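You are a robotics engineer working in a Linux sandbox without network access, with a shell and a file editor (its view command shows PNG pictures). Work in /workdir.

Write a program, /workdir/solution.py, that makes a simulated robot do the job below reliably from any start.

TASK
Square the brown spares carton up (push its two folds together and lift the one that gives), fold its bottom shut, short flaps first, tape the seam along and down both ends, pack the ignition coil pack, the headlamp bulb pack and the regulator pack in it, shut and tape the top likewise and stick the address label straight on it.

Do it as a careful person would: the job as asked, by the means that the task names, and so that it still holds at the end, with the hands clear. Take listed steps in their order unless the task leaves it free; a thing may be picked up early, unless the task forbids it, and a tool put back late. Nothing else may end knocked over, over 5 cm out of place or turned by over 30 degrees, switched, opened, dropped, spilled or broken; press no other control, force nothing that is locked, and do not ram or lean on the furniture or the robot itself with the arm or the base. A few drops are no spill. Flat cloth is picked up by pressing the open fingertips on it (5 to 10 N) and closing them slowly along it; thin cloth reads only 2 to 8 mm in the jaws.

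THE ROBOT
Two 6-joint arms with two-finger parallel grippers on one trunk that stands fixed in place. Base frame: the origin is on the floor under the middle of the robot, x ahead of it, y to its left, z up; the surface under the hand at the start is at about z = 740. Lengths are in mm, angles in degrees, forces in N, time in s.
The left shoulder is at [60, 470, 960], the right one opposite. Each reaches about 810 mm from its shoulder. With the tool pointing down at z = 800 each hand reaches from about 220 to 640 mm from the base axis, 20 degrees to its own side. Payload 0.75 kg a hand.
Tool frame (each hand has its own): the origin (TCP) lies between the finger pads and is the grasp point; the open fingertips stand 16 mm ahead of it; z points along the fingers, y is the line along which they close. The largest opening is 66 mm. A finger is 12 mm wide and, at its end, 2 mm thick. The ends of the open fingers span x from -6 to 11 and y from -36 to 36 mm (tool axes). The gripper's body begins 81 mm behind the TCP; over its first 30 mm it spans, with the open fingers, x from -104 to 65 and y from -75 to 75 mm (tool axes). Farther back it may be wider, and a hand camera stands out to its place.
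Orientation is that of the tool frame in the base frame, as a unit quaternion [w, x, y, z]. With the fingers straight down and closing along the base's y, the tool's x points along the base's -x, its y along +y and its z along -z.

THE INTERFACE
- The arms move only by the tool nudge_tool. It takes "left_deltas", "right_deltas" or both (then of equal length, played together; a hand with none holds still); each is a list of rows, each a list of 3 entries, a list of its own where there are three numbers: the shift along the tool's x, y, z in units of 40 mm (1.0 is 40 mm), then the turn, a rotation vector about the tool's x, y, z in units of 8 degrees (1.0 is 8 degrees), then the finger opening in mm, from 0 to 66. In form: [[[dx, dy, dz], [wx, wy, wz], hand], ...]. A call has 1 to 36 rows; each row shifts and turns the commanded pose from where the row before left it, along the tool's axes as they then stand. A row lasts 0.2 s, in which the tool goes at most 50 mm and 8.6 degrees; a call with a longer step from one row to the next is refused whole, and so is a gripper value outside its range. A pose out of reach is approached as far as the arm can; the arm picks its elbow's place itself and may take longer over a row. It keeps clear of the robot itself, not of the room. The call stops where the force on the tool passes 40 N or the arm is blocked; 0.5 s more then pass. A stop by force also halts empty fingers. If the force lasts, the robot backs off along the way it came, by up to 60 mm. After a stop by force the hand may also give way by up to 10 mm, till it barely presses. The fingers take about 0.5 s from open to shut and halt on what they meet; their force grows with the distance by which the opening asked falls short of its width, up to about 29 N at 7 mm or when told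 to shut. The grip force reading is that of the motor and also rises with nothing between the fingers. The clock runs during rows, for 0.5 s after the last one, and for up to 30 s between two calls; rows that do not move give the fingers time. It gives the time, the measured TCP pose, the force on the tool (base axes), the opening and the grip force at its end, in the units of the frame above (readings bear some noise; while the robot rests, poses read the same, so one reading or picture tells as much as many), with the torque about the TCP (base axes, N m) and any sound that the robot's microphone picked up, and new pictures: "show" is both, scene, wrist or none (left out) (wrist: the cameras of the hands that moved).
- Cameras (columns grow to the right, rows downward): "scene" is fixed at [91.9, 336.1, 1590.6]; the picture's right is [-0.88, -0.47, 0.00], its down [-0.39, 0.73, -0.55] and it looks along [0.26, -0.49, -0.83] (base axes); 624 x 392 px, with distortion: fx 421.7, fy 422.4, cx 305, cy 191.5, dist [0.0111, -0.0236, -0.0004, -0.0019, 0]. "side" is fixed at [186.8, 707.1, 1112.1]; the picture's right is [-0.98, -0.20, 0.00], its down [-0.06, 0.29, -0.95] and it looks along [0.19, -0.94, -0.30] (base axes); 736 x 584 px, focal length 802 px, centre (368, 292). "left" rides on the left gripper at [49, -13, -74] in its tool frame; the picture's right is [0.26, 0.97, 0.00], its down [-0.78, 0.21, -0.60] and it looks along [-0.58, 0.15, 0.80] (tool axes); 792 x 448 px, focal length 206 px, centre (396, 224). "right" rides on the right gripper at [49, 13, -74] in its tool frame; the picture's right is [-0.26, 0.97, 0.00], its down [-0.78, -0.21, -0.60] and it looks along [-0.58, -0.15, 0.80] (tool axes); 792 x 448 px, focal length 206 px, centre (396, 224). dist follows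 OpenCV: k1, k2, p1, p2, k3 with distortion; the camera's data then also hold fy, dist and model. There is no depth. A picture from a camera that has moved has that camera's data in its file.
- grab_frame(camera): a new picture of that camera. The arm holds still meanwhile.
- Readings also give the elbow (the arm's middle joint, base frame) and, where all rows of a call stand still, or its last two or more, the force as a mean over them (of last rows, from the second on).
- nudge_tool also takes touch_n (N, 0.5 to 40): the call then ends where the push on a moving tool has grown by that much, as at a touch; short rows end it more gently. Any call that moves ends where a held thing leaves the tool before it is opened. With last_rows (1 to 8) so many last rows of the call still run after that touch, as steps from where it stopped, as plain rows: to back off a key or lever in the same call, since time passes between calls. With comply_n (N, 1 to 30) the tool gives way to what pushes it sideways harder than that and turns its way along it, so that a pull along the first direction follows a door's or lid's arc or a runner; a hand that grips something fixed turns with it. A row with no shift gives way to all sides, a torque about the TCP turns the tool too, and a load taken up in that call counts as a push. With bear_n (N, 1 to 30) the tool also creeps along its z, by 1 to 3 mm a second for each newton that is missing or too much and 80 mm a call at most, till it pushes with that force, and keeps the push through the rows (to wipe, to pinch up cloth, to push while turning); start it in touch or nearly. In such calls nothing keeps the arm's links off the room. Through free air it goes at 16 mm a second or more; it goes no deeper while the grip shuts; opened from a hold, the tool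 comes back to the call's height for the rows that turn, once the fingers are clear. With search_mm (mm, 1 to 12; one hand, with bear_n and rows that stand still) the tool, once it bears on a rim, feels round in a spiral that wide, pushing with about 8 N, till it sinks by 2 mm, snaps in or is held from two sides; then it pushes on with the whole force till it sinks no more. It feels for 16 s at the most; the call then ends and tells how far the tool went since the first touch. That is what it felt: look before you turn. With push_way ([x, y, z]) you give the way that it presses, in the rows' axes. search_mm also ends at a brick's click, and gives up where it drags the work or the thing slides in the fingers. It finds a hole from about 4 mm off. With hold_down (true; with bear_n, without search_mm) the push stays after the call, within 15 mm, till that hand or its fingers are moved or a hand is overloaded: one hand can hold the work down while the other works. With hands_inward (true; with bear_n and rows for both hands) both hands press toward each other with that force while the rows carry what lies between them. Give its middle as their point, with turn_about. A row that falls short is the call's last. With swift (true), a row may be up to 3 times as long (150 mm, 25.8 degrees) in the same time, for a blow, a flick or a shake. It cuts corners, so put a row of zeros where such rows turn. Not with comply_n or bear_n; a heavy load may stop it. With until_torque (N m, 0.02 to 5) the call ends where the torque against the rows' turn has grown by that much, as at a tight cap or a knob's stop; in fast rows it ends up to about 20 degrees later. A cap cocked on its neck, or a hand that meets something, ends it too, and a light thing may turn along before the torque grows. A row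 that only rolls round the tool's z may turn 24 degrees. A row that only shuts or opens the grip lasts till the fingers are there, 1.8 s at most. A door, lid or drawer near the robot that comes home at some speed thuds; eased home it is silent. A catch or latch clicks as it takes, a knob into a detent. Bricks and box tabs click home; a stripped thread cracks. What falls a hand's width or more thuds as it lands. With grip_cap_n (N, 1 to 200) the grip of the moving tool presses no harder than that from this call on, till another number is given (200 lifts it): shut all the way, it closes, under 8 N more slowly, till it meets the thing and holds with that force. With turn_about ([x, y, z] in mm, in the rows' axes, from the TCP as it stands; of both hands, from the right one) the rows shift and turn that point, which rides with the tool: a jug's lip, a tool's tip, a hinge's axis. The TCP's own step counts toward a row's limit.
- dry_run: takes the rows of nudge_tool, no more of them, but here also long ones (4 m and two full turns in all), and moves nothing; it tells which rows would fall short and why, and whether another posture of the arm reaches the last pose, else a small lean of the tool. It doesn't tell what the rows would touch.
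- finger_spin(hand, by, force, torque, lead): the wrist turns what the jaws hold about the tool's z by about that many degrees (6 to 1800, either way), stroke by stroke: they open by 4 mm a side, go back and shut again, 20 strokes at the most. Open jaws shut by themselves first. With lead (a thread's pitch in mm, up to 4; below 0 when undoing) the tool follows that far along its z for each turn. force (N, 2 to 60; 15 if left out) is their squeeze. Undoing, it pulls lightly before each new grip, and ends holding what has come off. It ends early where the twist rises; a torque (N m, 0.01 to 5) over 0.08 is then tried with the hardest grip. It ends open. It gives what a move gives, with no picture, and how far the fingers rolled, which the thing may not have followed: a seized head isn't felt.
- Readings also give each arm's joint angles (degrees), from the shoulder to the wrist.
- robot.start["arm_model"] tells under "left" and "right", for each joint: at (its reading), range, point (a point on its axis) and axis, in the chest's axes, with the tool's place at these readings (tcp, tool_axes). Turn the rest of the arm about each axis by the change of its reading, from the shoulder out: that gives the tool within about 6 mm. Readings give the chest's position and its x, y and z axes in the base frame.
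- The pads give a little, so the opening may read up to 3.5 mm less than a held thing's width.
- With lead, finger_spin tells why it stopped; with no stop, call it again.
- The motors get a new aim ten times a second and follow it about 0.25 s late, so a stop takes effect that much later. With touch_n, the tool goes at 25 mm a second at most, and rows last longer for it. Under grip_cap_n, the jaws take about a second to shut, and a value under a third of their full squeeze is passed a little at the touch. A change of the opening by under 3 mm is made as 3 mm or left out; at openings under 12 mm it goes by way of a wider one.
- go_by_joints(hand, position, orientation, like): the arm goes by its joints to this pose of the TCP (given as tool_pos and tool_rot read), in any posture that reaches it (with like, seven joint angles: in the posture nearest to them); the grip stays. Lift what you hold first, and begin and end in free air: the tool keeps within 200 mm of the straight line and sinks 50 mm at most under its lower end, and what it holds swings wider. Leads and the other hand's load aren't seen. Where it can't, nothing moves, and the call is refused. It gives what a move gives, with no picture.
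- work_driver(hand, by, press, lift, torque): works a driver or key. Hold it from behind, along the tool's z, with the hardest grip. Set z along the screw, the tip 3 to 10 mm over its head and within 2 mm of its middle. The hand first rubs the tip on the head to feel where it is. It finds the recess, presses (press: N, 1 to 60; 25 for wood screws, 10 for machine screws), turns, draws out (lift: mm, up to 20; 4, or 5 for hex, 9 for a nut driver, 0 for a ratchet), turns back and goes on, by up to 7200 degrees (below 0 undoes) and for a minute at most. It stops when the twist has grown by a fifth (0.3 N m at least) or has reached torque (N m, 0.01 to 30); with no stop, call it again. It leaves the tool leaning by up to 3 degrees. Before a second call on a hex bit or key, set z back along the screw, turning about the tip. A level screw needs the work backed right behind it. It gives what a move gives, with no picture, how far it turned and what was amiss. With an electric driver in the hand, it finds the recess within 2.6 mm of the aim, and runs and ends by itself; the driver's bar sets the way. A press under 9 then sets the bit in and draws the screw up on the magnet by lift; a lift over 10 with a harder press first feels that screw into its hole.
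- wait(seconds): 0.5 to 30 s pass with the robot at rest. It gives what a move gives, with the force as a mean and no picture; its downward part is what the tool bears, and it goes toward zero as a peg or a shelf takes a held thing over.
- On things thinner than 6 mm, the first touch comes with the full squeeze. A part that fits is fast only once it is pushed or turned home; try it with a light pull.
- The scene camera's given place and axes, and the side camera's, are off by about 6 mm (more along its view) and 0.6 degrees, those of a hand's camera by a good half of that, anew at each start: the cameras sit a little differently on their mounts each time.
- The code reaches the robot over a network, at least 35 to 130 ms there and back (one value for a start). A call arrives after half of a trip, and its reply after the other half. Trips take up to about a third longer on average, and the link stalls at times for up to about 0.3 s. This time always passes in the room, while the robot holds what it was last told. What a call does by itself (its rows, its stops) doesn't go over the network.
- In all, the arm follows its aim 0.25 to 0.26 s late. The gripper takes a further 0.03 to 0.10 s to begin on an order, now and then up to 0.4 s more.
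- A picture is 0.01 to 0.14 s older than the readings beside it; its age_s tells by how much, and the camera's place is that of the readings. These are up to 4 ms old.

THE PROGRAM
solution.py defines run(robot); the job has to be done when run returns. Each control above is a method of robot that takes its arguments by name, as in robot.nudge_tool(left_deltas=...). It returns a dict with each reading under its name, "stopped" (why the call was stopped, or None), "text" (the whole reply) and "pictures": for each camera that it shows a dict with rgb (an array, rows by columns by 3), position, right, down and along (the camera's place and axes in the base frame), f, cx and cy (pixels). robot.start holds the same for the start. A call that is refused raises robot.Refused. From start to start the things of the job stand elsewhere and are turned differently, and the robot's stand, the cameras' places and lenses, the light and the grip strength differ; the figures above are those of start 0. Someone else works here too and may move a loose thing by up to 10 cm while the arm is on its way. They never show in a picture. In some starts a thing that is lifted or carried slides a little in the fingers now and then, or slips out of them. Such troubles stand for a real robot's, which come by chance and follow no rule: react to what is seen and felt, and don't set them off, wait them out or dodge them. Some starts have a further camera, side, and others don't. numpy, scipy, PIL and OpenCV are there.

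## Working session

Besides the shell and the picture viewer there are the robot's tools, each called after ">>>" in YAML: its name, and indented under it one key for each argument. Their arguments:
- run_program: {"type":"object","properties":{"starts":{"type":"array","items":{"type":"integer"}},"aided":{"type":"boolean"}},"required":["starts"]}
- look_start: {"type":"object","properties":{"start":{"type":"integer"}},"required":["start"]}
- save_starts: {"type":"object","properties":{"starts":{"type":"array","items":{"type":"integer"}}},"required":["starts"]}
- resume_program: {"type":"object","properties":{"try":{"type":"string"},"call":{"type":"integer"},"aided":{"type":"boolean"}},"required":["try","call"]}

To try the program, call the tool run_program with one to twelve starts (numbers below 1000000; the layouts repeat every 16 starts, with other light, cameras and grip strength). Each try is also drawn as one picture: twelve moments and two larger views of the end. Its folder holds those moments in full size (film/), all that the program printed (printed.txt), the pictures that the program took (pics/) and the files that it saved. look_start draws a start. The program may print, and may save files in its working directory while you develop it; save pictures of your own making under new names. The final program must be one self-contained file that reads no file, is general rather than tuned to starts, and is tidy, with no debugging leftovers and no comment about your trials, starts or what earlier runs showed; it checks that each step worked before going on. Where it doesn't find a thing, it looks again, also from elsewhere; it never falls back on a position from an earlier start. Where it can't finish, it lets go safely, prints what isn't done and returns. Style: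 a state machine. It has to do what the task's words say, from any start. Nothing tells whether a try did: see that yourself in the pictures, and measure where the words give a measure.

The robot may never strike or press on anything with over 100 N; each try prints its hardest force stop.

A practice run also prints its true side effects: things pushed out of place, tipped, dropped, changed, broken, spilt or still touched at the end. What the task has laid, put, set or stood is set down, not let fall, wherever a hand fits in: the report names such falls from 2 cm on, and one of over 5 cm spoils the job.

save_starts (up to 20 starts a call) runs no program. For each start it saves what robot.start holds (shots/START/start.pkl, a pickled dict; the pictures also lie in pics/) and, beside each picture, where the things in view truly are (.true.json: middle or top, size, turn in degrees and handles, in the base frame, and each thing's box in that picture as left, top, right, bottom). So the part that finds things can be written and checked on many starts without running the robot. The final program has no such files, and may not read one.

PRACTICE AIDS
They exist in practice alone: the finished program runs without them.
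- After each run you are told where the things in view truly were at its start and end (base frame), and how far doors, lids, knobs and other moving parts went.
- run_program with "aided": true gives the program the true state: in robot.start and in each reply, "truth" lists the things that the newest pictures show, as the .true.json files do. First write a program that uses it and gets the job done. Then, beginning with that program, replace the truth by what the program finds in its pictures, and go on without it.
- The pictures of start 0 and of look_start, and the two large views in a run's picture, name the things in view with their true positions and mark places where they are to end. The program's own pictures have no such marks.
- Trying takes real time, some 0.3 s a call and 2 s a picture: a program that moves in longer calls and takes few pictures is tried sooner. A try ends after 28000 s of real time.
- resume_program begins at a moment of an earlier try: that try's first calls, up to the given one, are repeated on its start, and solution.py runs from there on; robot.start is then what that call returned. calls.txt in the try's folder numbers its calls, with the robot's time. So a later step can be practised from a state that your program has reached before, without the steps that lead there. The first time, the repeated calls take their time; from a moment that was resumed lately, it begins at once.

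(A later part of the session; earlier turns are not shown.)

```bash
cd /workdir && cat src/arms.py src/dev.py src/devlog.py exp/tr.py sm.sh
```

```text
class Trouble(Exception):
    """A step did not go as planned."""
class OutOfReach(Trouble):
    """A hand cannot get to a pose."""
class Dropped(Trouble):
    """A held thing left the fingers."""
STIFF=V(105,265,220,45,45,12)
PLAY=V(.33,.55,.5,.3,.2,.35); SAG=V(0,.15,.15,0,0,0)
BODY=[(x,y,z) for y in range(-75,76,25) for x,z in((-19,-81),(19,-81),(-30,-108),(30,-108))]+[(x,y,z) for y in(-24,0,24) for x,z in(
      (56,-68),(63,-80),(-104,-105),(-85,-98),(-66,-108),(-106,-128),(34,-160),(-34,-160),(35,-230),(-35,-230))]
FINGER=np.array([(2+side*wide,thick,z) for side in(-1,0,1) for wide,thick,z in((8,2,16),(14,12,-5),(21,21,-25),(27,25,-40),(26,25,-53),(25,25,-67))])
def hull(p,R,gap=66):
    """Points on the outside of a hand."""
    finger=FINGER+Y*gap/2; return p+np.vstack([BODY,finger,finger*[1,-1,1]])@R.T
def clearance(shape,poses):
    """Least distance between the hand, at any of the waypoints, and the shape."""
    return shape.distance(np.vstack([hull(*w[:3]) for w in poses]))
def lowest(p,R): return hull(p,R)[:,2].min()
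def tilted(d,tilt,roll=180):
    """Tool axes that point down, tilted toward d; at roll 180 the camera is underneath."""
    t=np.radians(tilt); return frame(unit(d)*np.sin(t)-Z*np.cos(t),unit(d)*np.cos(t)+Z*np.sin(t))@rz(np.radians(roll))
def tip(p,R): return p-R[:,2]*16,R
def slack(hand,poses,flip=False):
    """Least room to a joint limit along a list of poses, in degrees; below zero if out of reach."""
    q=ik(hand,*poses[0][:2],flip); least=margin(q)
    for w in poses[1:]:
        if q is None: break
        n=ikn(hand,*w[:2],q); least=min(least,margin(n) if n is None or np.abs(n-q).max()<70 else -50); q=n
    return least
def spare_reach(hand,p,R): return L1+L2-norm(p-R[:,2]*L3-shoulder(hand))
class Arms:
    """Moves both arms along waypoints (place, axes, opening, push), making up for joint zeros, friction and softness."""
    def __init__(s,robot,rig):
        s.robot,s.rig,s.now=robot,rig,robot.start
        s.gap={h:66 for h in SIDE}; s.load={h:(0,O) for h in SIDE}; s.below={h:O[None] for h in SIDE}; s.cmd,s.goal,s.way,s.push,s.trust={},{},{},{},{}
        s.reset()
    def reset(s,hands=SIDE):
        for h in hands: s.cmd[h],s.goal[h],s.way[h],s.push[h],s.trust[h]=s.reading(h),s.pose(h),np.zeros(6),np.zeros(6),1.
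    def reading(s,h): return V(*s.now[h+'_tool_pos']),q2R(s.now[h+'_tool_rot'])
    def raw(s,h):
        q=np.delete(s.now[h+'_joint angles'],2); n=ikn(h,*s.reading(h),q); return q if n is None else n
    def joints(s,h): return s.raw(h)+s.rig.zeros(h)[:6]
    def pose(s,h): return fk(h,s.joints(h))
    def error(s,h): return s.pose(h)[0]-s.goal[h][0]
    def opening(s,h): return s.now[h+'_finger_gap']
    def laden(s,h): return s.load[h][0]>0
    def carry(s,h,weight=0,outline=O[None]):
        """Note what the hand holds: its weight and points on its outside, in the tool frame."""
        s.load[h]=weight,outline.mean(0); s.below[h]=outline
    def bend(s,h,q,push):
        weight,at=s.load[h]; total=push+np.r_[Z*weight,np.cross(fk(h,q)[1]@at/1000,Z*weight)]
        return np.degrees(jac(h,q).T@total/STIFF) if total.any() else 0
    def commands(s,h,path):
        q=s.joints(h); way=s.way[h]; out=[]
        for w in path:
            n=ikn(h,w[0],w[1],q)
            if margin(n)<0: raise OutOfReach(f'the {h} hand cannot reach {np.round(w[0])}')
            way=np.clip(way+(n-q)/.15,-1,1); q=n; push=np.r_[w[3],O][:6] if len(w)>3 else s.push[h]
            out.append(fk(h,q-s.rig.zeros(h)[:6]+PLAY*way-SAG+s.bend(h,q,push))+(w[2] if len(w)>2 else None,way,push))
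        return out
    def send(s,**rows):
        s.now=s.robot.nudge_tool(**rows); why=s.now['stopped'] or ''; slipped='left the tool' in why
        lost=[h for h in SIDE if s.laden(h) and (s.opening(h)<10 or slipped and f'({h} hand)' in why)]
        for h in lost: s.carry(h)
        if why: s.reset([h for h in SIDE if not slipped or h+'_deltas' in rows])
        if slipped or lost: raise Dropped('what was held has left the fingers')
        if why: raise Trouble(why)
    def play(s,paths,free=SIDE):
        """Run dense paths together; hands named in free touch nothing, so what error they end with is corrected."""
        n=max(map(len,paths.values())); paths={h:v+[v[-1]]*(n-len(v)) for h,v in paths.items()}
        aims={h:s.commands(h,v) for h,v in paths.items()}
        for i in range(0,n,36):
            rows={}
            for h,v in aims.items():
                p,R=s.cmd[h]; rows[h+'_deltas']=[]
                for w in v[i:i+36]:
                    if w[2] is not None: s.gap[h]=w[2]
                    d=capped(R.T@(w[0]-p),49); r=capped(logR(R.T@w[1]),8.5)
                    rows[h+'_deltas'].append([(d/40).tolist(),(r/8).tolist(),float(s.gap[h])]); p,R=p+R@d,R@rv(r)
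                s.cmd[h],s.way[h],s.push[h],s.goal[h]=(p,R),w[3],w[4],paths[h][min(i+35,n-1)][:2]
            s.send(**rows)
        for h in paths:
            if h in free:
                p,R=s.pose(h); g=s.trust[h]; s.trust[h]=max(.35,g*.6)
                s.cmd[h]=(s.cmd[h][0]+g*capped(p-s.goal[h][0],12),rv(g*capped(logR(R@s.goal[h][1].T),3))@s.cmd[h][1])
    def line(s,h,points,step=30,turn=6,start=None):
        """Dense straight path through waypoints; an entry left out or None stays as it is."""
        p0,R0=start or s.goal[h]; f0=s.push[h]; out=[]
        for w in points:
            p1,R1,gap,f1=(tuple(w)+(None,)*3)[:4]
            p1=p0 if p1 is None else p1; R1=R0 if R1 is None else R1; f1=f0 if f1 is None else np.r_[f1,np.zeros(6-len(f1))]
            r=logR(R0.T@R1); n=max(1,int(np.ceil(max(norm(p1-p0)/step,norm(r)/turn,norm(f1-f0)/1.5))))
            out+=[(p0+(p1-p0)*i/n,R0@rv(r*i/n),gap,f0+(f1-f0)*i/n) for i in range(1,n+1)]; p0,R0,f0=p1,R1,f1
        return out
    def arc(s,h,p,R,flip=False,start=None):
        """Path on which every joint turns evenly."""
        q0=ikn(h,*(start or s.goal[h]),s.joints(h)); q1=ik(h,p,R,flip)
        if q0 is None or margin(q1)<0: raise OutOfReach(f'the {h} hand cannot reach {np.round(p)}')
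        n=max(2,int(np.abs(q1-q0).max()/10))
        while True:
            w=[fk(h,q0+(q1-q0)*i/n) for i in range(n+1)]
            if all(norm(a[0]-b[0])<38 and norm(logR(a[1].T@b[1]))<7 for a,b in zip(w,w[1:])): return w[1:]
            n+=1+n//8
    def over(s,h,p,R,floor,gap=None,flip=False):
        """Path to a pose that keeps the whole hand above the height floor on the way."""
        def up(p,R):
            rise=floor-min(lowest(p,R),(p+s.below[h]@R.T)[:,2].min()); p=p+Z*max(0,rise)
            return p+unit((shoulder(h)+R[:,2]*L3-p)*[1,1,0])*max(0,8-spare_reach(h,p,R))*1.2*(rise>0),R
        first=up(*s.goal[h])
        return s.line(h,[first+(None,O)]+[up(*w)+(gap,) for w in s.arc(h,*up(p,R),flip,first)]+[(p,R,gap)],40,7.5)
    def path(s,h,points,step=30,turn=6,free=SIDE): s.play({h:s.line(h,points,step,turn)},free)
    def approach(s,step=15,**ways):
        """Stop at each waypoint of a straight way and correct the error, so as to arrive exactly."""
        for points in zip(*ways.values()):
            for h in ways: s.trust[h]=max(s.trust[h],.85)
            s.play({h:s.line(h,[w],step) for h,w in zip(ways,points)})
    def both(s,left,right,step=30,turn=6,free=SIDE): s.play({'left':s.line('left',left,step,turn),'right':s.line('right',right,step,turn)},free)
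    def shift(s,h,d,step=30,free=SIDE): s.path(h,[(s.goal[h][0]+d,)],step,free=free)
    def grip(s,h,gap,cap=None,rows=1):
        s.gap[h]=gap; s.send(**{h+'_deltas':[[[0,0,0],[0,0,0],float(gap)]]*rows},**({'grip_cap_n':cap} if cap else {}))

import glob,traceback
class Proxy:
    def __init__(s,r): s.r=r; s.start=s.last=r.start; s.n=s.nt=0; s.Refused=r.Refused; s.truth={}; s.pics=0; s.note(r.start)
    def note(s,r):
        for t in r.get('truth') or []: s.truth[t['name'].replace('brown spares ','')]=dict(t,n=s.n)
    def __getattr__(s,name):
        f=getattr(s.r,name)
        def call(**k):
            r=f(**k); s.n+=1; s.note(r)
            if 't' in r: s.last=r; s.nt=s.n
            if name=='grab_frame':
                c=k['camera']; pickle.dump(dict(r['pictures'][c],truth=r.get('truth'),q={h:JOB.arms.raw(h) for h in SIDE}),open(f'p{s.n}_{c}.pkl','wb'))
            else:
                if r['stopped']: print('  STOP',s.n,r['stopped'][:150])
                for l in r['text'].split('\n'):
                    if 'heard' in l or 'out of reach' in l or 'fell short' in l or 'falls short' in l: print('   >>',s.n,l[:160])
            return r
        return call
def _key(r): return (r['t'],*r['left_tool_pos'],*r['right_tool_pos'])
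def I(v): return ' '.join(str(int(round(x))) for x in v)
def _tell(s,name=None,cams=('scene',)):
    r=s.robot; n=r.n
    if not AIDED and not (name or '').startswith('tr'):
        A=s.arms; return print('   U',name or '',*[f"{h[0]} e {I(A.error(h))} f {I(A.felt(h))} g{A.opening(h):.0f}" for h in SIDE])
    for c in cams:
        try: pic=r.grab_frame(camera=c)['pictures'][c]
        except Exception: continue
        if name: cv2.imwrite(name+{'scene':'c','side':'i','right':'r','left':'l'}[c]+'.png',pic['rgb'][:,:,::-1])
    T={k:t for k,t in r.truth.items() if t['n']>n}; A=s.arms
    try: c,B,th=truthbox(T); o=f"c {I(c)} l {np.degrees(np.arctan2(B[1,0],B[0,0])):.0f}/{np.degrees(np.arcsin(B[2,0])):.0f} hz {B[2,2]:.2f} th {th:.0f}"
    except Exception: o='-'
    fl=lambda e:'/'.join(str(round(T[k]['now'])) if (k:=f'carton {w} {e} flap') in T else '-' for w in('front','back','left','right'))
    if 'red tape gun' in T and A.load['right'][0]:
        g=T['red tape gun']; rim=Rim(s.places['box'],s.end); p,R=A.pose('right'); d=unit(V(*g['centre'])-g['handles'][0]); G0=R@gun_in_hand(V(62,0,0,0,0,3) if s.held is None else s.held)[1]
        G=Rot.align_vectors([d,G0[:,1]],[unit(V(93.4,17,0)),Y],weights=[100,1])[0].as_matrix(); ro=V(*g['centre'])+G@V(135,-52,0)-(c+Z*50.5 if o!='-' else rim.c)
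        o+=f" ro {I((ro@rim.along,ro@rim.across,ro[2]))} gt {I(logR(G0.T@G))}"
    print('   T',name or '',o,'B',fl('bottom'),'T',fl('top'),'|',*[f"{h[0]} e {I(A.error(h))} f {I(A.felt(h))} g{A.opening(h):.0f}" for h in SIDE])
def _felt(s,h):
    """The force that the hand exerts, from how far its joints trail their command."""
    q=s.raw(h); aim=ikn(h,*s.cmd[h],q)
    if aim is None: return O
    return np.linalg.lstsq(jac(h,q)[:3].T/STIFF[:,None],np.radians(aim+SAG-PLAY*s.way[h]-q-s.bend(h,q,np.zeros(6))),rcond=None)[0]
Arms.felt=_felt
def _safe(s,*a):
    try: _tell(s,*a)
    except Exception as e: print('   tell failed',repr(e)[:80])
Job.tell=_safe
_cal=Rig.calibrate
def _calibrate(s,views,places):
    p,sh=_cal(s,views,places); print('   cal',' '.join(f'{n}:{I(x)}' for n,x in p.items()),'|',I([100*a for a in sh.values()]),'| q',I(s.fix[6:12]),',',I(s.fix[18:24])); return p,sh
Rig.calibrate=_calibrate
def run(robot):
    global JOB,AIDED
    P=Proxy(robot); JOB=job=Job(P); states={}; AIDED='truth' in robot.start or any('truth' in x for x in [robot.start])
    if robot.start['t']>0:
        best=(1e9 if 'PEEK' in PATCH else 40,None,None)
        for f in sorted(glob.glob('/workdir/runs/*/job.pkl'))[::-1]:
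            try: d=pickle.load(open(f,'rb'))
            except Exception: continue
            for k in d:
                e=np.abs(np.array(k)-_key(robot.start)).max()
                if e<best[0]-1e-6: best=(e,f,d[k])
        j,a,r,P.n,P.truth,AIDED=pickle.loads(best[2]); job.__dict__.update(j); job.arms.__dict__.update(a); job.rig.__dict__.update(r); P.nt=P.n; print('resumed',best[:2])
        job.arms.__dict__.setdefault('below',{h:O[None] for h in SIDE}); exec(PATCH,globals())
        if 'PEEK' in PATCH: return
        job.unpacked=[Pack(*k) if isinstance(k,tuple) else Pack(k,PACKS[k],None).resting(job.places[k],job.level(job.places[k])) for k in job.unpacked]
        if not isinstance(job.gun_rest,tuple): job.gun_rest=None
    step=Job.step; t0=time.time()
    def hooked(s):
        s.arms.now={a:b for a,b in s.arms.now.items() if a not in('pictures','truth')}
        strip=lambda o:{a:[(p.kind,p.size,p.x) for p in b] if a=='unpacked' else b for a,b in o.__dict__.items() if a not in('robot','arms','rig')}
        if P.last is not robot.start: states[_key(P.last)]=pickle.dumps((strip(s),strip(s.arms),strip(s.rig),P.nt,P.truth,AIDED)); pickle.dump(states,open('job.pkl','wb'))
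        print(f"== {s.state} call {P.nt} t={P.last['t']:.0f} real={time.time()-t0:.0f}")
        if s.state in UNTIL and P.last is not robot.start: s.state=None; return
        step(s)
    Job.step=hooked
    try: job.work()
    except Exception: print(*[l[:150] for l in traceback.format_exc().split('\n') if l.strip() and not set(l)<=set(' ~^')][-6:],sep='\n'); job.tell('end',('scene','side'))
    print(f"== end call {P.n} t={P.last['t']:.0f} real={time.time()-t0:.0f}")
_LOG=open('log.txt','w') if os.path.basename(os.getcwd())!='workdir' else None
_print=print
def print(*a,**k): _print(*a,**k,file=_LOG,flush=True)
def parts(th):
    c,s=np.cos(th),np.sin(th); d=V(c,s,0); n=V(s,-c,0)
    W={'front':-75*d-1.75*Y,'back':75*d+1.75*Y,'left':-110*X-1.75*n,'right':110*X+1.75*n}; P={}
    for k,w in W.items():
        P['carton' if k=='front' else f'carton {k} wall']=w; h=50.5 if k in('front','back') else 47
        P[f'carton {k} top flap']=w+Z*h; P[f'carton {k} bottom flap']=w-Z*h
    return P
def truthbox(T):
    """centre, axes (length: to right wall, width: to back wall, height: to top), wall angle"""
    th=[t['now'] if 'back' not in n else 180-t['now'] for n,t in T.items() if n.endswith('wall')]; th=np.radians(th[0] if th else 90)
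    P=parts(th); a=[];b=[]
    for n,t in T.items():
        if n in P: a.append(P[n]); b.append(t['pivot'] if 'flap' in n else t['centre'])
    a=np.array(a);b=np.array(b,float); best=None
    for sg in (1,-1):
        aa=a*[1,1,sg]; R,e=Rot.align_vectors(b-b.mean(0),aa-aa.mean(0))[:2]
        if best is None or e<best[0]-1e-6: best=(e,R.as_matrix()*[1,1,sg],b.mean(0)-R.apply(aa.mean(0)))
    return best[2],best[1],np.degrees(th)
def box(A,name=None,quiet=False):
    T={}
    for cam in ('side','scene'): A.pic(cam,name and name+cam[1]); T.update(A.truth)
    A.truth=T; c,R,th=truthbox(T)
    if not quiet: print('BOX',name,c,'l',np.round(R[:,0],2).tolist(),'h',np.round(R[:,2],2).tolist(),'th',round(th,1)); A.tell('flap')
    return c,R,th
#!/bin/bash
# sm.sh run : summary per start
for d in /workdir/runs/$1_*; do echo "#${d##*/} $(grep '^==' $d/log.txt | awk '{print $2}' | tr '\n' ' ' | sed -E 's/short_flaps crease_short crease_short long_flaps/FOLD/g; s/take_gun aim_gun hold_flaps tape tape_on cut put_gun/TAPE/g; s/survey draw_near square upend place_box/ERECT/; s/swing flip shift_box place_box/TURN/; s/pack/p/g; s/take_label lay_label press_label/LABEL/')"
grep -E '^[a-z_]+: |Error|not done' $d/log.txt | cut -c1-130
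[ -n "$2" ] && grep -E 'T t[01567]|snap' $d/log.txt | sed -E 's/.*T (t[0-9]).* ro ([-0-9 ]*) gt .*/\1 \2/; s/ *>> [0-9]* heard: //' | tr '\n' ';' && echo; done
```

```bash
cd /workdir && cat src/j4.py src/j5.py src/j7.py
```

```text
GUN_GRIP=V(-80,-26.4,-3); GUN_WEIGHT=5.5
def gun_grasp(x):
    """The pose in which the right hand takes the lying gun by the front of its handle."""
    p=V(x[0],x[1],TABLE+29)+rz(np.radians(x[2]))@GUN_GRIP
    poses=[tip(p,tilted(heading(x[2]+d),15,0)) for d in(0,4,-4,8,-8,12,-12)]
    return max(poses,key=lambda w:min(4,slack('right',[w]+gun_lift(*w,x[2]))))
def gun_lift(p,R,yaw,slid=0):
    """The gun turns in the fingertips, its head on the table, until its handle bears on the hand."""
    u=heading(yaw); return [(p+u*190+(190-slid)*(Z*np.sin(t)-u*np.cos(t)),R) for t in np.radians(np.linspace(0,56,15))]
def gun_in_hand(x):
    """The gun's place and axes in the tool frame, from its three turns and three shifts in the fingers."""
    G=tilted(X,x[0],0).T@rv((x[1],0,x[2])); return Z*16-G@(GUN_GRIP+x[3:6]),G
def gun_at(rim,held,along,up,lean,push=O):
    """Waypoint that puts the roller's middle over the seam, the handle leaning toward the near end; the gun gives under a push."""
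    at,G=gun_in_hand(held); l=np.radians(lean); a=rim.along*np.sin(l)-Z*np.cos(l); b=rim.along*np.cos(l)+Z*np.sin(l)
    roller=at+G@ROLLER; R=np.column_stack([a,b,np.cross(a,b)])@G.T
    return rim.at(along,4,up)-R@roller+b*(push@b)*2.3,R,None,np.r_[push,np.cross(R@roller/1000,push)]
class Taping:
    """Working the tape gun."""
    def take_gun(s):
        A=s.arms; h='right'; x=s.places['gun']; p,R=gun_grasp(x); high=HEIGHT[s.end]+130
        A.play({h:A.over(h,p+Z*130,R,high,50)})
        s.places['gun']=seen=s.locate('tape gun',THINGS['gun'],[x],(8,8,5),('scene',h),V(*x[:2],TABLE),high); s.tell()
        if norm(seen[:2]-x[:2])>25: return 'take_gun'
        turned,red=by_handle([s.view(h)],seen); print('   handle',np.round(turned[2]),round(red,2))
        if red<.25 or norm(turned-seen)>7: raise Trouble('the handle does not lie as it should')
        p,R=gun_grasp(seen); A.path(h,[(p-R[:,2]*60,R,50)]); A.path(h,[(p-R[:,2]*25,)]); A.path(h,[(p,)],12); A.grip(h,0,12); s.tell()
        if not 14<A.opening(h)<26: raise Trouble('the handle is not in the fingers')
        s.gun_rest=s.gun_rest or (*A.pose(h),seen); A.carry(h,3); A.play({h:gun_lift(*A.pose(h),seen[2])},()); s.tell('g1',('scene',h))
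        s.held=V(60,0,0,0,0,3); A.carry(h,GUN_WEIGHT,GUN.placed(*gun_in_hand(s.held)).corners()); A.shift(h,Z*25,15); A.grip(h,0,200); s.tell('g2',('scene',h))
        return 'put_gun' if s.strip_laid else 'aim_gun'
    def find_gun(s):
        """Look for the gun all over the table."""
        def near(scene):
            p=patch([scene],RED,70,TABLE+50,GUN_AREA); return p if scene.shows(RED,p)>.3 else V(*s.places['gun'][:2],p[2])
        x,share=spot(s.look_round(near,HEIGHT[s.end]+130)[0],'gun'); print('   gun',I(x),round(share,2))
        if share>.3: s.places['gun']=x
        return 'take_gun'
    def find_gun_in_hand(s):
        """Note how the gun sits in the fingers; false if that cannot be seen."""
        A=s.arms; p,R=A.pose('right'); view=s.view('right')
        def make(x): at,G=gun_in_hand(x); return GUN.placed(p+R@at,R@G)
        held,_,share=max((fit([view],make,s.held+V(turn,0,0,slid,0,0),(6,3,3,10,1.5,6),(10,7,4,3)) for turn,slid in((0,0),(-7,0),(7,0),(0,-12),(0,12))),key=lambda f:f[2])
        print('   held',s.robot.n,np.round(held,1),round(share,2))
        if share>.35: s.held=held
        return share>.35
    def aim_gun(s):
        """Bring the gun beside the far end of the carton, and see how it sits in the fingers."""
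        A=s.arms; rim=Rim(s.places['box'],s.end); s.find_gun_in_hand()
        A.play({'right':A.over('right',*gun_at(rim,s.held,185,-20,0)[:2],815),'left':A.over('left',*rim.on_both(46,0,60)[:2],rim.c[2]+80,66)}); s.tell('g3',('scene','right','side'))
        if not s.find_gun_in_hand(): raise Trouble('the tape gun sits wrongly in the hand')
        s.find_box(4,({},{4:47,5:47}) if s.places['box'][4]>80 else({},)); s.tell(); return 'hold_flaps'
    def hold_flaps(s):
        A=s.arms; rim=Rim(s.places['box'],s.end)
        A.path('left',[rim.on_both(46,0,14)]); A.path('left',[rim.on_both(a,np.interp(a,(46,60,90),(0,10,18))) for a in np.linspace(46,90,12)],free=()); s.tell('h0',('scene','side'))
        s.places['box'][4:8]=90; return 'tape'
    def press_roller(s,rim,along,up,lean,pushes):
        """Press the roller on an end wall, harder until the tape is heard to come off the roll; gives that push."""
        way=[gun_at(rim,s.held,along,up,lean)]
        for push in pushes:
            push=-rim.along*np.sign(along)*push; s.arms.path('right',way+[gun_at(rim,s.held,along,up,lean,push)],4,3,free=()); way=[]
            if 'rip' in s.arms.now['text']: break
        return push
    def tape(s):
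        A=s.arms; h='right'; rim=Rim(s.places['box'],s.end); t=-rim.along; G=lambda *w:gun_at(rim,s.held,*w)
        A.path(h,[G(165,-41,0)]); A.path(h,[G(138,-41,-3)]); s.tell()
        push=s.press_roller(rim,126,-41,-3,(6,7.5,9)); s.tell('t0',('scene','side'))
        A.path(h,[G(126,-4,-3,push)],7,free=()); s.tell()
        A.path(h,[G(124,10,0,t*3),G(120,21,3,O),G(108,21,8,O),G(106,16,8,-Z*8)],4,3,free=()); s.tell('t1',('scene','side'))
        A.path(h,[G(-25,16,18,-Z*8)],8,free=()); s.tell('t2',('scene','side'))
        return 'tape_on'
    def tape_on(s):
        A=s.arms; h='right'; rim=Rim(s.places['box'],s.end); G=lambda *w:gun_at(rim,s.held,*w); p,R=A.goal['left']
        A.path('left',[(p,R,None,O),(p-R[:,2]*50+Z*10,),(p-R[:,2]*50+Z*10+rim.across*60,R,0)],20)
        A.play({'left':A.over('left',*rim.beside_seam(30)[:2],rim.c[2]+30)}); s.tell()
        A.path('left',[rim.beside_seam(0),rim.beside_seam(0,18)],6,free=()); s.tell('t3',('scene','side'))
        A.path(h,[G(-116,16,28,-Z*6)],8,free=()); s.tell()
        A.path(h,[G(-124,20,33,O),G(-146,16,45,O),G(-152,5,55,O)],4,3,free=()); s.find_gun_in_hand(); s.tell('t4',('scene','side',h))
        for up in(-17,-23):
            A.path(h,[G(-150,up,55,O)],4,3,free=()); up-=A.error(h)[2]+2; A.path(h,[G(-143,up,55,O)],4,3,free=()); s.tell('t5',('scene','side'))
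            push=s.press_roller(rim,-130,up,55,(4,5.5,7)); gap='snap' in A.now['text']; s.tell('t6',('scene','side'))
            if gap: A.path(h,[G(-130,up+12,55,push)],4,free=()); s.tell()
            A.path(h,[G(-130,-35,55,push-Z)],5,free=()); s.tell('t7',('scene','side'))
            if A.error(h)[2]<9: return 'cut'
            A.path(h,[G(-152,5,55,O)],4,3,free=())
        raise Trouble('the roller hangs on the edge')
    def cut(s):
        """Draw the gun away until the tape parts, then take the left hand off."""
        A=s.arms; rim=Rim(s.places['box'],s.end); G=lambda *w:gun_at(rim,s.held,*w); s.strip_laid=True
        A.path('right',[G(-150,-36,50,O)],5,3,free=())
        for far in(0,25,50):
            A.path('right',[G(-175-far/2,30+far,32,O)],10,3,free=()); s.tell()
            if 'snap' in A.now['text']: break
        A.path('left',[rim.beside_seam(0),rim.beside_seam(40)],10,free=()); return 'put_gun'
    def put_gun(s):
        """Stand the gun's head where it lay and let its handle down."""
        A=s.arms; h='right'; rim=Rim(s.places['box'],s.end); p,R,x=s.gun_rest; high=gun_lift(p,R,x[2])[-1][0]+Z*60
        A.play({'left':A.over('left',*fk('left',PARKS[0]),rim.c[2]+30,66)}); s.tell('p',('scene','side'))
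        A.play({h:A.over(h,high,R,rim.c[2]+35)}); s.find_gun_in_hand(); s.tell('p0',('scene','right'))
        path=gun_lift(p,R,x[2],s.held[3])[::-1]; p=path[0][0]
        A.path(h,[(p+Z*15,R)]); A.path(h,[(p,R)],5,free=()); s.tell('p1',('scene','right'))
        A.carry(h,2); A.grip(h,0,10); A.play({h:[(p,R,None,np.r_[-Z*2,O]) for p,R in path]},()); s.tell('p2',('scene','right'))
        A.carry(h); A.grip(h,50,200); p,R=A.goal[h]; A.path(h,[(p,R,None,O),(p-R[:,2]*60,),(p+Z*130,)],20); s.tell('p3',('scene','right'))
        s.places['gun']=x; s.gun_rest=None; return 'check_tape' if s.strip_laid else 'take_gun'
    def check_tape(s):
        """Look at the seam and both ends; a strip with a gap is taped over once."""
        A=s.arms; rim=Rim(s.places['box'],s.end); s.strip_laid=False
        poses={'left':vantage('left',rim.at(-110,0,0),230,30),'right':vantage('right',rim.at(110,0,0),190,5,95)}
        A.play({h:A.over(h,*w,rim.c[2]+60,66) for h,w in poses.items()}); rim=s.find_box(1); views={c:s.view(c) for c in('scene',*SIDE)}
        parts=(([(a,3.5) for a in range(-100,101,10)],views),([(-113.5,-z) for z in(6,12,18,24)],('scene','left')),([(113.5,-z) for z in(12,18,24,30)],('right',)))
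        cover=[np.max([views[c].shows(TAPE,np.array([[rim.at(a,b,z) for b in range(-15,16,5)] for a,z in spots])).mean(1) for c in cameras],0) for spots,cameras in parts]
        print('cover',*[I(c*9) for c in cover],sep=' | '); s.tell('c'+s.end[0],('scene','left','right'))
        if min(cover[0].min(),cover[1].min(),cover[2].mean())>.3: s.tick(f'taping the {s.end}')
        elif s.end not in s.taped_twice: s.taped_twice.add(s.end); return 'take_gun'
        return 'swing' if s.end=='bottom' else 'take_label'

def pad(x,z,roll=0,push=0,off=0,lift=0):
    """The right hand with its fingertips flat on a long wall, where they hold; the carton is rolled that far end over end."""
    d=heading(x[2]+90); up=turn(d,-roll)@Z; t=np.radians(10*np.cos(np.radians(roll))); R=frame(d*np.cos(t)-up*np.sin(t),up)
    return tip(V(x[0],x[1],z)-d*(80+off)-R[:,0]*2,R)+(66,d*push+Z*lift)
def pivot(x,z,push=0,off=0):
    """The shut left hand on the opposite wall, which turns on its fingertips."""
    d=heading(x[2]-90); return tip(V(x[0],x[1],z+10)-d*(82.5+off),tilted(d,45))+(0,d*push)
def on_side(hand,x,push=0,off=0,up=0):
    """Waypoint of a hand high on its long wall of the taped carton: the left one shut, the right one open."""
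    rim=Rim(x,'bottom'); d=-rim.across*SIDE[hand]; R=tilted(heading(x[2]/2.5-60),42) if hand=='left' else tilted(d,35)
    return tip(rim.at(-72-10*SIDE[hand],0,up-24)-d*(83.5+off),R)+(0 if hand=='left' else 66,d*push)
GRIP_HIGH,GRIP_LOW=845,813.5
class Turning:
    """Turning the carton onto its taped bottom."""
    def turning_place(s):
        """Where the carton is clear of the board and the level right hand is clear of the gun."""
        gun=THINGS['gun'](s.places['gun']); board=BOARD(s.places['board'])
        def room(x): return min(22,clearance(gun,[pad(x,z,roll,0,off) for z,roll in((GRIP_HIGH,0),(GRIP_LOW,180)) for off in(0,15,30)]),board.distance(footprint(x))-5)
        return max((V(380,y,0) for y in sorted(range(-220,-60,10),key=lambda y:abs(y+180))),key=room)
    def swing(s):
        """Take the carton between both hands and slide it round until each of them faces a long wall squarely."""
        A=s.arms; x=s.places['box']; old=x[:2]; goal=np.r_[s.turning_place()+Z*3,x[3:]]
        A.play({h:A.over(h,*on_side(h,x,0,15,100)[:2],960,66) for h in SIDE}); s.find_box(1); x=s.places['box']; s.tell()
        if norm(x[:2]-old)>25: return 'swing'
        A.both(*[[on_side(h,x,0,15,65)] for h in SIDE]); A.both(*[[on_side(h,x,0,15,35),on_side(h,x,0,15)] for h in SIDE],15)
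        A.both(*[[on_side(h,x),on_side(h,x,5)] for h in SIDE],4,free=()); s.tell('w0',('scene','side'))
        A.both(*[[on_side(h,x+(goal-x)*k,5) for k in np.linspace(0,1,16)] for h in SIDE],free=()); s.tell('w',('scene','side'))
        A.both(*[[on_side(h,goal),on_side(h,goal,0,15),on_side(h,goal,0,15,75)] for h in SIDE],12,free=()); x[:3]=s.turning_place(); return 'flip'
    def flip(s):
        """Press both long walls, lift the carton, roll it by half a turn and set it down."""
        A=s.arms; x=s.places['box']; goal=s.turning_place(); both=lambda z,roll,*w:(pivot(x,z,*w[:2]),pad(x,z,roll,*w))
        A.play({h:A.over(h,*w[:2],floor,66) for h,w,floor in zip(SIDE,both(975,0,0,30),(945,880))}); s.find_box(1); x=s.places['box']; s.tell('f0',('scene','side'))
        if norm(x[:2]-goal[:2])>25 or abs(x[2])>15: return 'swing'
        roll=[both(np.interp(k,(0,.25,.75,1),(GRIP_HIGH,920,920,GRIP_LOW+12)),np.interp(k,(.15,.85),(0,180)),9,0,.9) for k in np.linspace(0,1,36)]
        away=[both(GRIP_LOW-3,180,0,2),both(GRIP_LOW+5,180,0,25),both(975,180,0,50)]
        if slack('right',[w[1] for w in roll+away])<1: return 'swing'
        A.both(*zip(both(890,0,0,25),both(GRIP_HIGH,0,0,10)),20)
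        A.both(*zip(both(GRIP_HIGH,0),both(GRIP_HIGH,0,9)),4,free=()); s.tell('f1',('scene','side'))
        A.both(*zip(*roll),30,8,free=()); s.tell('f2',('scene','side'))
        A.both(*zip(both(GRIP_LOW-3,180,9,0,-2)),2,free=()); s.tell('f3',('scene','side'))
        A.both(*zip(*away),15,free=())
        s.end='top'; s.places['box']=V(*x[:3],90,0,0,0,0); s.then='pack'; return 'shift_box'

LABEL_AT=37
def label_pinch(p,yaw,tilt,skew):
    """The left hand's pose with its fingertips at p, one above the other, for a label that points along yaw and that far down."""
    return tip(p,tilted(heading(yaw),90-tilt,-90)@rv(Y*skew))
def at_feeder(x,skew,back=0,up=0): return label_pinch(V(x[0],x[1],TABLE+75+up)-heading(x[2])*(40+back),x[2],20,skew)
def on_label(rim,along,up,push=0,gap=None):
    """The upright right hand with both fingertips on the label."""
    return tip(rim.at(along,LABEL_AT,3.5+up),tilted(rim.along,0))+(gap,-Z*push)
class Labelling:
    """Sticking the label on."""
    def take_label(s):
        """Pinch the end that overhangs the feeder and peel the label off."""
        A=s.arms; h='left'; x=s.places['label']
        s.skew=min(range(-24,25,6),key=lambda k:abs(k)+100*(not -163<ik(h,*at_feeder(x,k))[3]<0))
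        A.play({h:A.over(h,*at_feeder(x,s.skew,50,50),880,24)})
        s.places['label']=seen=s.locate('label',THINGS['label'],[x],(8,8,5),('scene',h),V(x[0],x[1],TABLE+75),900); s.tell('l0',('scene','side',h))
        if norm(seen[:2]-x[:2])>25: return 'take_label'
        at=lambda *w:at_feeder(seen,s.skew,*w)
        A.approach(left=[at(45,15),at(30),at(20),at(0)]); A.grip(h,0,200); s.tell('l2',('side',h))
        A.path(h,[at(0,8),at(15,40)],5,free=()); A.path(h,[at(40,130)],10,free=()); s.tell('l4',('scene','side',h))
        return 'lay_label'
    def lay_label(s):
        """Touch the label's hanging end down, lower the rest about that end, hold it and draw the fingers out."""
        A=s.arms; h='left'; rim=Rim(s.places['box'],s.end); old=rim.c
        def at(angle,up=0,back=0):
            t=np.radians(angle); return label_pinch(rim.at(57-96*np.cos(t)-back,LABEL_AT,3.5+96*np.sin(t)+up),rim.yaw,np.interp(angle,(5,35),(28,20)),s.skew)
        A.play({h:A.over(h,*at(45,55),905),'right':A.over('right',*vantage('right',rim.c,330),900,44)}); rim=s.find_box(1); s.tell('m0',('scene','side',h,'right'))
        if norm(rim.c-old)>25: return 'lay_label'
        A.approach(left=[at(45,40),at(45,25),at(45,10)])
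        A.path(h,[at(a) for a in np.linspace(45,4,16)],4,free=()); s.tell('m3',('side','right'))
        A.play({'right':A.over('right',*on_label(rim,35,30)[:2],870,44)})
        A.path('right',[on_label(rim,35,8),on_label(rim,35,0,8),on_label(rim,35,8),on_label(rim,5,8),on_label(rim,5,0,10)],5,free=())
        A.path(h,[at(4,4)+(10,),at(4,4),at(4,4),at(4,4,15)],3,free=()); A.path(h,[at(4,6,45),at(4,40,90)],5,free=()); s.tell('m7',('side','left'))
        return 'press_label'
    def press_label(s):
        A=s.arms; rim=Rim(s.places['box'],s.end)
        for gap,spots in((54,(-12,-30,-46,10,29,46)),(18,(46,23,0,-23,-46))):
            A.path('right',[on_label(rim,a,*w,gap) for a in spots for w in((8,0),(0,7),(8,0))],8,free=())
        A.path('right',[on_label(rim,0,80)]); return 'check_label'
    def check_label(s):
        """See that the label lies straight on the lid."""
        A=s.arms; rim=Rim(s.places['box'],s.end); A.play({h:A.over(h,*vantage(h,rim.c,300),900,66) for h in SIDE}); rim=s.find_box(1)
        x=s.locate('label',upright(LABEL,rim.c[2]+3),[V(*rim.at(0,LABEL_AT,0)[:2],rim.yaw)],(8,8,5),('scene',*SIDE),rim.c,900)
        if abs(x[2]-rim.yaw)<8 and norm(x[:2]-rim.at(0,LABEL_AT,0)[:2])<20: s.tick('sticking the label on straight')
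        return 'finish'
```

```bash
cd /workdir && ./sm.sh 126; cat s17.py; cat ed.py; cat pj.py
```

```text
#126_start56 ERECT short_flaps crease_short crease_short recover next_fold crease_short long_flaps TAPE check_tape TURN p p stow p stow p p stow p spread FOLD TAPE check_tape LABEL check_label finish end 
crease_short: the fingers do not get down beside the end wall
#126_start57 ERECT FOLD TAPE check_tape TURN p p stow p stow p p stow p spread FOLD TAPE check_tape LABEL check_label finish end 
#126_start58 survey draw_near square recover inspect draw_near square upend recover inspect reopen recover inspect reopen recover inspect reopen recover inspect draw_near square upend recover inspect reopen upend place_box short_flaps recover spread short_flaps shift_box place_box short_flaps recover spread short_flaps shift_box place_box short_flaps crease_short recover next_fold crease_short recover next_fold crease_short recover next_fold crease_short recover next_fold crease_short recover next_fold short_flaps short_flaps shift_box place_box short_flaps recover spread short_flaps shift_box place_box short_flaps crease_short short_flaps crease_short long_flaps shift_box place_box long_flaps TAPE check_tape TURN p p p stow p p p stow p p stow p spread FOLD TAPE check_tape LABEL check_label finish end 
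square: stopped in row 5 (left hand): the force on the tool passed its limit at 40 N (the readings are from after the stop); the c
upend: the carton is not to be seen
reopen: stopped in row 4 (left hand): the force on the tool passed its limit at 40 N (the readings are from after the stop); the c
reopen: stopped in row 3 (left hand): the force on the tool passed its limit at 40 N (the readings are from after the stop); the c
reopen: stopped in row 26 (left hand): the force on the tool passed its limit at 40 N (the readings are from after the stop); the 
upend: the carton is not to be seen
short_flaps: the short flaps were missed
short_flaps: the carton slid away from a short flap
crease_short: the fingers do not get down beside the end wall
crease_short: the fingers do not get down beside the end wall
crease_short: the fingers do not get down beside the end wall
crease_short: the short flap was not pinched
crease_short: the fingers do not get down beside the end wall
short_flaps: the carton slid away from a short flap
#126_start59 ERECT short_flaps recover spread short_flaps recover spread short_flaps shift_box place_box FOLD recover long_flaps recover long_flaps recover long_flaps recover long_flaps recover long_flaps finish end 
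short_flaps: the short flaps do not give
short_flaps: stopped in row 4 (left hand): the force on the tool passed its limit at 40 N (the readings are from after the stop); 
long_flaps: a long flap is not folded
long_flaps: a long flap is not folded
long_flaps: a long flap is not folded
long_flaps: the left hand cannot reach [ 550.   -5. 1040.]
long_flaps: the left hand cannot reach [ 550.   -5. 1040.]
long_flaps: the left hand cannot reach [ 550.   -5. 1040.]
#126_start60 ERECT FOLD TAPE check_tape TURN p p recover find_p p recover find_p p p stow stow p stow p p stow p spread short_flaps shift_box place_box FOLD recover long_flaps TAPE check_tape LABEL check_label finish end 
pack: the pack is not to be seen
pack: stopped in row 1 (left hand): the force on the tool passed its limit at 40 N (the readings are from after the stop); the com
long_flaps: a long flap is not folded
#126_start61 ERECT short_flaps crease_short crease_short recover next_fold crease_short long_flaps TAPE check_tape TURN p p stow p stow p stow p spread FOLD TAPE check_tape LABEL check_label finish end 
crease_short: the fingers do not get down beside the end wall
#126_start62 ERECT FOLD recover long_flaps TAPE check_tape TURN p p stow p p stow p p stow p spread FOLD recover long_flaps TAPE check_tape LABEL check_label finish end 
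long_flaps: a long flap is not folded
long_flaps: a long flap is not folded
#126_start63 ERECT FOLD TAPE check_tape TURN p p stow p p stow p p stow p spread FOLD TAPE check_tape LABEL check_label finish end 
#126_start64 ERECT FOLD TAPE check_tape TURN p p stow p stow p stow p spread FOLD TAPE check_tape LABEL check_label finish end 
#126_start65 ERECT FOLD TAPE check_tape TURN p p stow p p stow p p stow p spread short_flaps crease_short recover next_fold crease_short crease_short long_flaps TAPE check_tape LABEL check_label finish end 
crease_short: the short flap was not pinched
#126_start66 ERECT FOLD TAPE check_tape TURN p p stow p stow p p stow p spread FOLD TAPE check_tape LABEL check_label finish end 
#126_start67 ERECT FOLD TAPE check_tape TURN p p p p p recover find_p p p stow p p stow p p stow p spread short_flaps crease_short crease_short recover next_fold crease_short recover next_fold crease_short long_flaps TAPE check_tape LABEL check_label finish end 
pack: stopped in row 2 (left hand): the force on the tool passed its limit at 40 N (the readings are from after the stop); the com
crease_short: the short flap was not pinched
crease_short: the short flap was not pinched
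from s16 import *
for run,x in (('126_start60',(442,-52,0)),('126_start67',(381,-2,0)),('126_start57',(582,-61,280)),('126_start57',(533,-9,280)),('126_start61',(580,-68,280))):
    job=load(run); packs=sorted(job.unpacked,key=lambda p:p.kind); job.unpacked=packs; p=packs[0].resting(V(*x),TABLE); box0=job.places['box'].copy(); out=[]
    for d in (O,V(-21,-70,0),V(0,-70,0),V(-40,-100,0)):
        job.places['box']=box0+np.r_[d,np.zeros(5)]; k,g=plan(job,p); out.append(k+(I(g.x[:3]) if g else ''))
    print(run,x,out)
def sub(f,*pairs):
    f='/workdir/src/'+f; s=open(f).read()
    for a,b in zip(pairs[::2],pairs[1::2]):
        assert a in s,(f,a); s=s.replace(a,b)
    open(f,'w').write(s)
import glob as _g
exec(''.join(open(f).read() for f in ['/workdir/src/%s.py'%n for n in('head','kin','see','arms')]+sorted(_g.glob('/workdir/src/j?.py'))+['/workdir/exp/tr.py']))
exec(open('/workdir/pdev.py').read().split('\n',1)[1])
from lay import LAY
exec('def tru'+open('/workdir/t9.py').read().split('def tru')[1].split('if __name__')[0])
def I(v): return ' '.join(str(int(round(x))) for x in v)
def jobstate(run,i=-1):
    d=load(f'runs/{run}/job.pkl'); j,a,r,n,T,_=pickle.loads(list(d.values())[i]); rig=Rig(); rig.__dict__.update(r); return j,a,rig,T
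def pview(run,n,rig):
    f=_g.glob(f'runs/{run}/p{n}_*.pkl')[0]; cam=f.split('_')[-1][:-4]; d=load(f)
    return rig.view(cam,d,d['q'].get(cam) if 'q' in d else None),d
def overlay(v,shape,im=None,col=(0,255,255)):
    im=np.ascontiguousarray(v.rgb[:,:,::-1]).copy() if im is None else im; o=v.outline(shape,4)
    if o is not None:
        for u in o['uv']: cv2.circle(im,tuple(np.int32(u)),1,col,-1)
    return im
```

```bash
cd /workdir && sed -n '/== short_flaps/,$p' runs/126_start59/log.txt | cut -c1-170 | head -120
```

```text
== short_flaps call 48 t=117 real=194
   found 52 [352.5, -171.0, -46.5, 80.1, -1.3, -6.8, 7.4, 3.1] [0.8 0.8] 0.55
   U  l e -2 0 -1 f 1 -1 -1 g66 r e 0 2 -4 f 0 -1 2 g66
   U s4 l e -8 -2 -2 f 4 -4 -1 g66 r e 6 -9 -3 f -4 4 -1 g66
   U s6 l e -16 -4 -2 f 7 -7 -3 g66 r e 8 -13 -1 f -4 6 -3 g66
   U s9 l e -29 -7 8 f 14 -19 -11 g66 r e 13 -28 4 f -5 13 -10 g66
short_flaps: the short flaps do not give
   T tr1 - B -/-/-/- T -/-/-/- | l e -29 -7 8 f 14 -19 -11 g66 r e 13 -28 4 f -5 13 -10 g66
== recover call 57 t=137 real=222
== spread call 64 t=142 real=229
   found 68 [342.9, -180.3, -42.5, 68.0, -1.2, -12.5, 15.8, 12.7] [1.1 1.2] 0.62
   U f4 l e -1 1 4 f 1 -2 -1 g66 r e 0 0 -3 f -1 0 2 g50
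   U  l e -1 1 6 f 2 -3 -2 g66 r e -2 0 -1 f -1 -1 2 g3
   U r0 l e -1 1 6 f 2 -3 -3 g66 r e -1 0 -1 f 0 0 -2 g3
   U  l e -1 1 7 f 2 -3 -3 g66 r e 0 2 1 f 0 0 -1 g30
   found 79 [341.5, -176.7, -42.9, 69.4, 0.9, -8.8, 18.4, 13.6] [0.9 1. ] 0.5
   U f4 l e 0 1 -2 f -1 1 0 g66 r e 0 -1 -1 f -1 -1 2 g50
   U  l e 0 1 -1 f -1 2 0 g66 r e 0 0 -1 f -1 0 2 g3
   U r0 l e 0 1 -1 f -1 2 0 g66 r e -2 -2 0 f 2 2 -5 g3
   U  l e 0 0 -1 f -1 2 0 g66 r e 0 -2 3 f 0 1 -3 g30
== short_flaps call 86 t=181 real=275
   found 90 [337.9, -181.6, -43.1, 70.8, -1.5, -9.0, 11.0, 18.4] [0.8 0.9] 0.57
   U  l e -4 -1 -1 f 1 0 -1 g66 r e 3 1 -1 f 2 1 -2 g66
   U s4 l e -6 -3 -2 f 3 -3 0 g66 r e 3 -3 -1 f -1 3 -2 g66
   U s6 l e -10 -4 -4 f 5 -4 -2 g66 r e 3 -5 -1 f -3 3 -2 g66
   U s9 l e -20 -4 3 f 9 -11 -6 g66 r e 7 -16 8 f -4 9 -11 g66
  STOP 96 stopped in row 4 (left hand): the force on the tool passed its limit at 40 N (the readings are from after the stop); the commanded pose is now the mea
short_flaps: stopped in row 4 (left hand): the force on the tool passed its limit at 40 N (the readings are from after the stop); the commanded pose is now the measured o
   T tr2 - B -/-/-/- T -/-/-/- | l e 0 0 0 f 0 0 -1 g66 r e 0 0 0 f 0 0 -1 g66
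== recover call 96 t=214 real=336
== spread call 103 t=219 real=343
   found 107 [326.0, -188.6, -44.9, 77.3, -1.0, -7.6, 16.1, 24.5] [1.1 1.1] 0.56
   U f4 l e 0 6 2 f 0 0 0 g66 r e 2 1 -3 f 0 0 0 g50
   U  l e 0 7 1 f 0 0 0 g66 r e 1 -3 0 f -1 0 1 g3
   U r0 l e 0 7 1 f 0 0 0 g66 r e 1 0 0 f 0 0 -3 g3
   U  l e 0 7 1 f 0 0 0 g66 r e 0 0 1 f 0 0 0 g30
   found 118 [324.4, -189.4, -45.1, 78.1, 1.8, -8.9, 14.5, 25.7] [1.  0.9] 0.54
   U f4 l e 2 -1 0 f 0 -1 0 g66 r e -3 -2 2 f 0 0 -1 g50
   U  l e 1 -1 1 f 0 -1 0 g66 r e 2 1 -1 f 0 -1 2 g3
   U r0 l e 1 -1 1 f 0 -1 0 g66 r e 1 -2 -1 f 0 1 -2 g3
   U  l e 1 -2 2 f 0 -1 0 g66 r e -1 -2 0 f -1 -1 1 g30
== short_flaps call 125 t=257 real=385
== shift_box call 125 t=257 real=385
   found 129 [320.6, -196.3, -46.4, 78.3, 3.3, -9.0, 14.6, 25.8] [0.9 0.9] 0.55
   U f4 l e -2 -3 0 f 1 1 0 g66 r e 0 0 1 f 0 0 -1 g50
   U  l e -2 -2 1 f 1 1 0 g66 r e 2 -1 -2 f -1 0 3 g3
== place_box call 132 t=264 real=394
== short_flaps call 135 t=271 real=404
   found 139 [359.2, -184.7, -46.5, 78.6, -0.5, -6.3, 16.6, 25.3] [0.8 0.8] 0.62
   U  l e -2 -4 -1 f 0 0 -1 g66 r e 2 1 -3 f 2 0 -1 g66
   U s4 l e 0 -2 0 f 1 0 2 g66 r e 0 -2 -1 f 0 2 -2 g66
   U s6 l e -2 -2 -1 f 2 -2 -2 g66 r e 1 -3 -2 f -2 2 -1 g66
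   U s9 l e -4 -4 1 f 3 -4 -2 g66 r e 3 -7 -2 f -2 4 -3 g66
   U sh l e -1 -4 7 f 1 -2 -6 g66 r e 4 -7 -1 f -2 3 -5 g66
   found 149 [358.1, -188.8, -49.6, 85.2, 1.4, -7.6, 12.2, 45.6] [0.8 0.8] 0.66
   U  l e 2 -1 -5 f -1 2 2 g66 r e 0 -1 2 f 2 1 -3 g66
== crease_short call 146 t=306 real=459
   found 153 [358.3, -188.4, -49.8, 85.4, 0.9, -7.1, 42.5, 45.3] [1.  0.9] 0.56
   U  l e 1 2 1 f 1 -2 0 g66 r e 0 -1 0 f -1 0 0 g46
   U  l e 2 2 0 f 1 -2 0 g66 r e -1 1 1 f 1 0 -5 g46
   U  l e 2 2 0 f 1 -2 0 g66 r e 0 -1 2 f 1 2 -6 g46
   U d1 l e 2 3 0 f 1 -2 0 g66 r e -1 0 1 f 1 0 -3 g7
   U  l e 2 3 1 f 1 -2 0 g66 r e -1 0 1 f 0 0 -1 g46
== crease_short call 161 t=328 real=484
   found 165 [357.3, -195.1, -46.3, 87.1, -0.1, -8.4, 46.1, 109.5] [0.9 1. ] 0.52
   U  l e 1 1 0 f 0 0 0 g66 r e 2 -2 -4 f -1 0 1 g46
   U  l e 1 1 0 f 0 -1 0 g66 r e -3 0 2 f 1 0 -5 g46
   U  l e 0 1 0 f 0 -1 0 g66 r e -3 0 0 f 2 1 -4 g46
  STOP 170 stopped in row 8 (right hand): the held thing left the tool; the commanded pose is now the measured one
   U d-1 l e 0 1 0 f 0 0 0 g66 r e 0 0 0 f 0 0 -2 g7
   U  l e 0 1 0 f 0 0 0 g66 r e -1 -1 1 f 0 0 0 g46
== long_flaps call 173 t=350 real=514
   found 177 [358.3, -192.2, -45.3, 88.0, 0.9, -8.2, 92.5, 100.4] [0.9 1.2] 0.66
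   U  l e 7 1 -6 f 0 -1 0 g66 r e -1 -2 3 f 0 0 0 g66
   U lo l e -2 -1 1 f -2 -9 -4 g65 r e -2 3 -1 f 3 1 0 g66
   U lo l e 1 2 3 f -1 -10 -5 g65 r e -4 3 -2 f 5 1 -1 g66
   U lo l e 2 3 -4 f -1 -10 -4 g65 r e -5 0 -4 f 4 1 -1 g66
   U lo l e -6 1 -10 f 0 -7 -3 g66 r e -6 -1 -6 f 4 2 -2 g66
   U lo l e 9 5 1 f 1 -8 -8 g66 r e -8 -7 -10 f 4 4 -6 g66
   found 188 [381.7, -166.0, -51.7, 86.0, 12.0, 37.9, 90.3, 97.1] [0.9 1.2] 0.78
   U  l e 2 1 -7 f -1 1 3 g66 r e -1 -1 -1 f -2 -1 1 g66
long_flaps: a long flap is not folded
   T tr3 - B -/-/-/- T -/-/-/- | l e 2 1 -7 f -1 1 3 g66 r e -1 -1 -1 f -2 -1 1 g66
== recover call 185 t=365 real=544
== long_flaps call 195 t=373 real=547
   found 199 [382.1, -166.3, -51.6, 86.3, 12.2, 37.1, 90.0, 97.0] [0.9 1.2] 0.73
   U  l e -2 2 0 f 1 -1 0 g66 r e -2 -1 -4 f -1 -1 2 g66
   U lo l e -19 -10 -9 f -2 0 2 g66 r e 0 3 2 f 2 -1 -1 g66
   U lo l e -9 -4 -8 f -2 0 0 g66 r e -1 3 1 f 4 1 -3 g66
   U lo l e -2 -1 -3 f -1 -4 -3 g66 r e -2 1 -1 f 4 1 -3 g66
   U lo l e -1 -1 -5 f -1 -2 -1 g66 r e -3 -2 -3 f 3 3 -5 g66
   U lo l e 13 4 3 f 0 -5 -6 g66 r e -7 -4 -5 f 6 4 -8 g66
   found 210 [420.9, -140.7, -51.4, 86.1, 10.8, 42.9, 89.6, 97.4] [0.9 1. ] 0.76
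   U  l e 2 3 -2 f 1 -2 0 g66 r e -1 -2 1 f 2 3 -2 g66
long_flaps: a long flap is not folded
   T tr4 - B -/-/-/- T -/-/-/- | l e 2 3 -2 f 1 -2 0 g66 r e -1 -2 1 f 2 3 -2 g66
== recover call 207 t=387 real=585
== long_flaps call 217 t=400 real=588
   found 221 [421.5, -140.7, -51.3, 87.1, 11.7, 41.7, 89.5, 96.9] [0.9 1.1] 0.72
   U  l e 2 2 1 f 1 -2 0 g66 r e -3 1 1 f 2 1 -2 g66
   U lo l e -21 -13 -7 f -2 0 0 g66 r e 2 3 2 f 2 0 -1 g66
   U lo l e -10 -4 -6 f 0 -3 0 g66 r e 1 2 0 f 1 0 -1 g66
   U lo l e -3 1 -7 f -2 -3 -2 g66 r e -2 1 -2 f 3 1 -1 g66
   U lo l e 0 2 -4 f 0 -4 -4 g66 r e -2 -2 -6 f 2 2 -1 g66
   U lo l e 11 8 4 f 0 -6 -8 g66 r e -7 -5 -8 f 2 1 -3 g66
   found 232 [443.1, -114.4, -61.0, 85.9, 12.1, 41.7, 89.6, 96.5] [0.9 1.1] 0.64
   U  l e 3 1 2 f 1 -2 0 g66 r e 0 0 1 f 0 0 -1 g66
long_flaps: a long flap is not folded
   T tr5 - B -/-/-/- T -/-/-/- | l e 3 1 2 f 1 -2 0 g66 r e 0 0 1 f 0 0 -1 g66
== recover call 229 t=414 real=624
== long_flaps call 239 t=428 real=627
long_flaps: the left hand cannot reach [ 550.   -5. 1040.]
   T tr6 - B -/-/-/- T -/-/-/- | l e 2 3 -2 f 2 -3 -1 g66 r e 0 -3 2 f 0 1 -2 g66
== recover call 239 t=428 real=629
== long_flaps call 246 t=433 real=633
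long_flaps: the left hand cannot reach [ 550.   -5. 1040.]
   T tr7 - B -/-/-/- T -/-/-/- | l e 1 6 3 f 2 -4 -4 g66 r e -2 -7 4 f 2 4 -5 g66
== recover call 246 t=433 real=635
== long_flaps call 253 t=438 real=638
long_flaps: the left hand cannot reach [ 550.   -5. 1040.]
```

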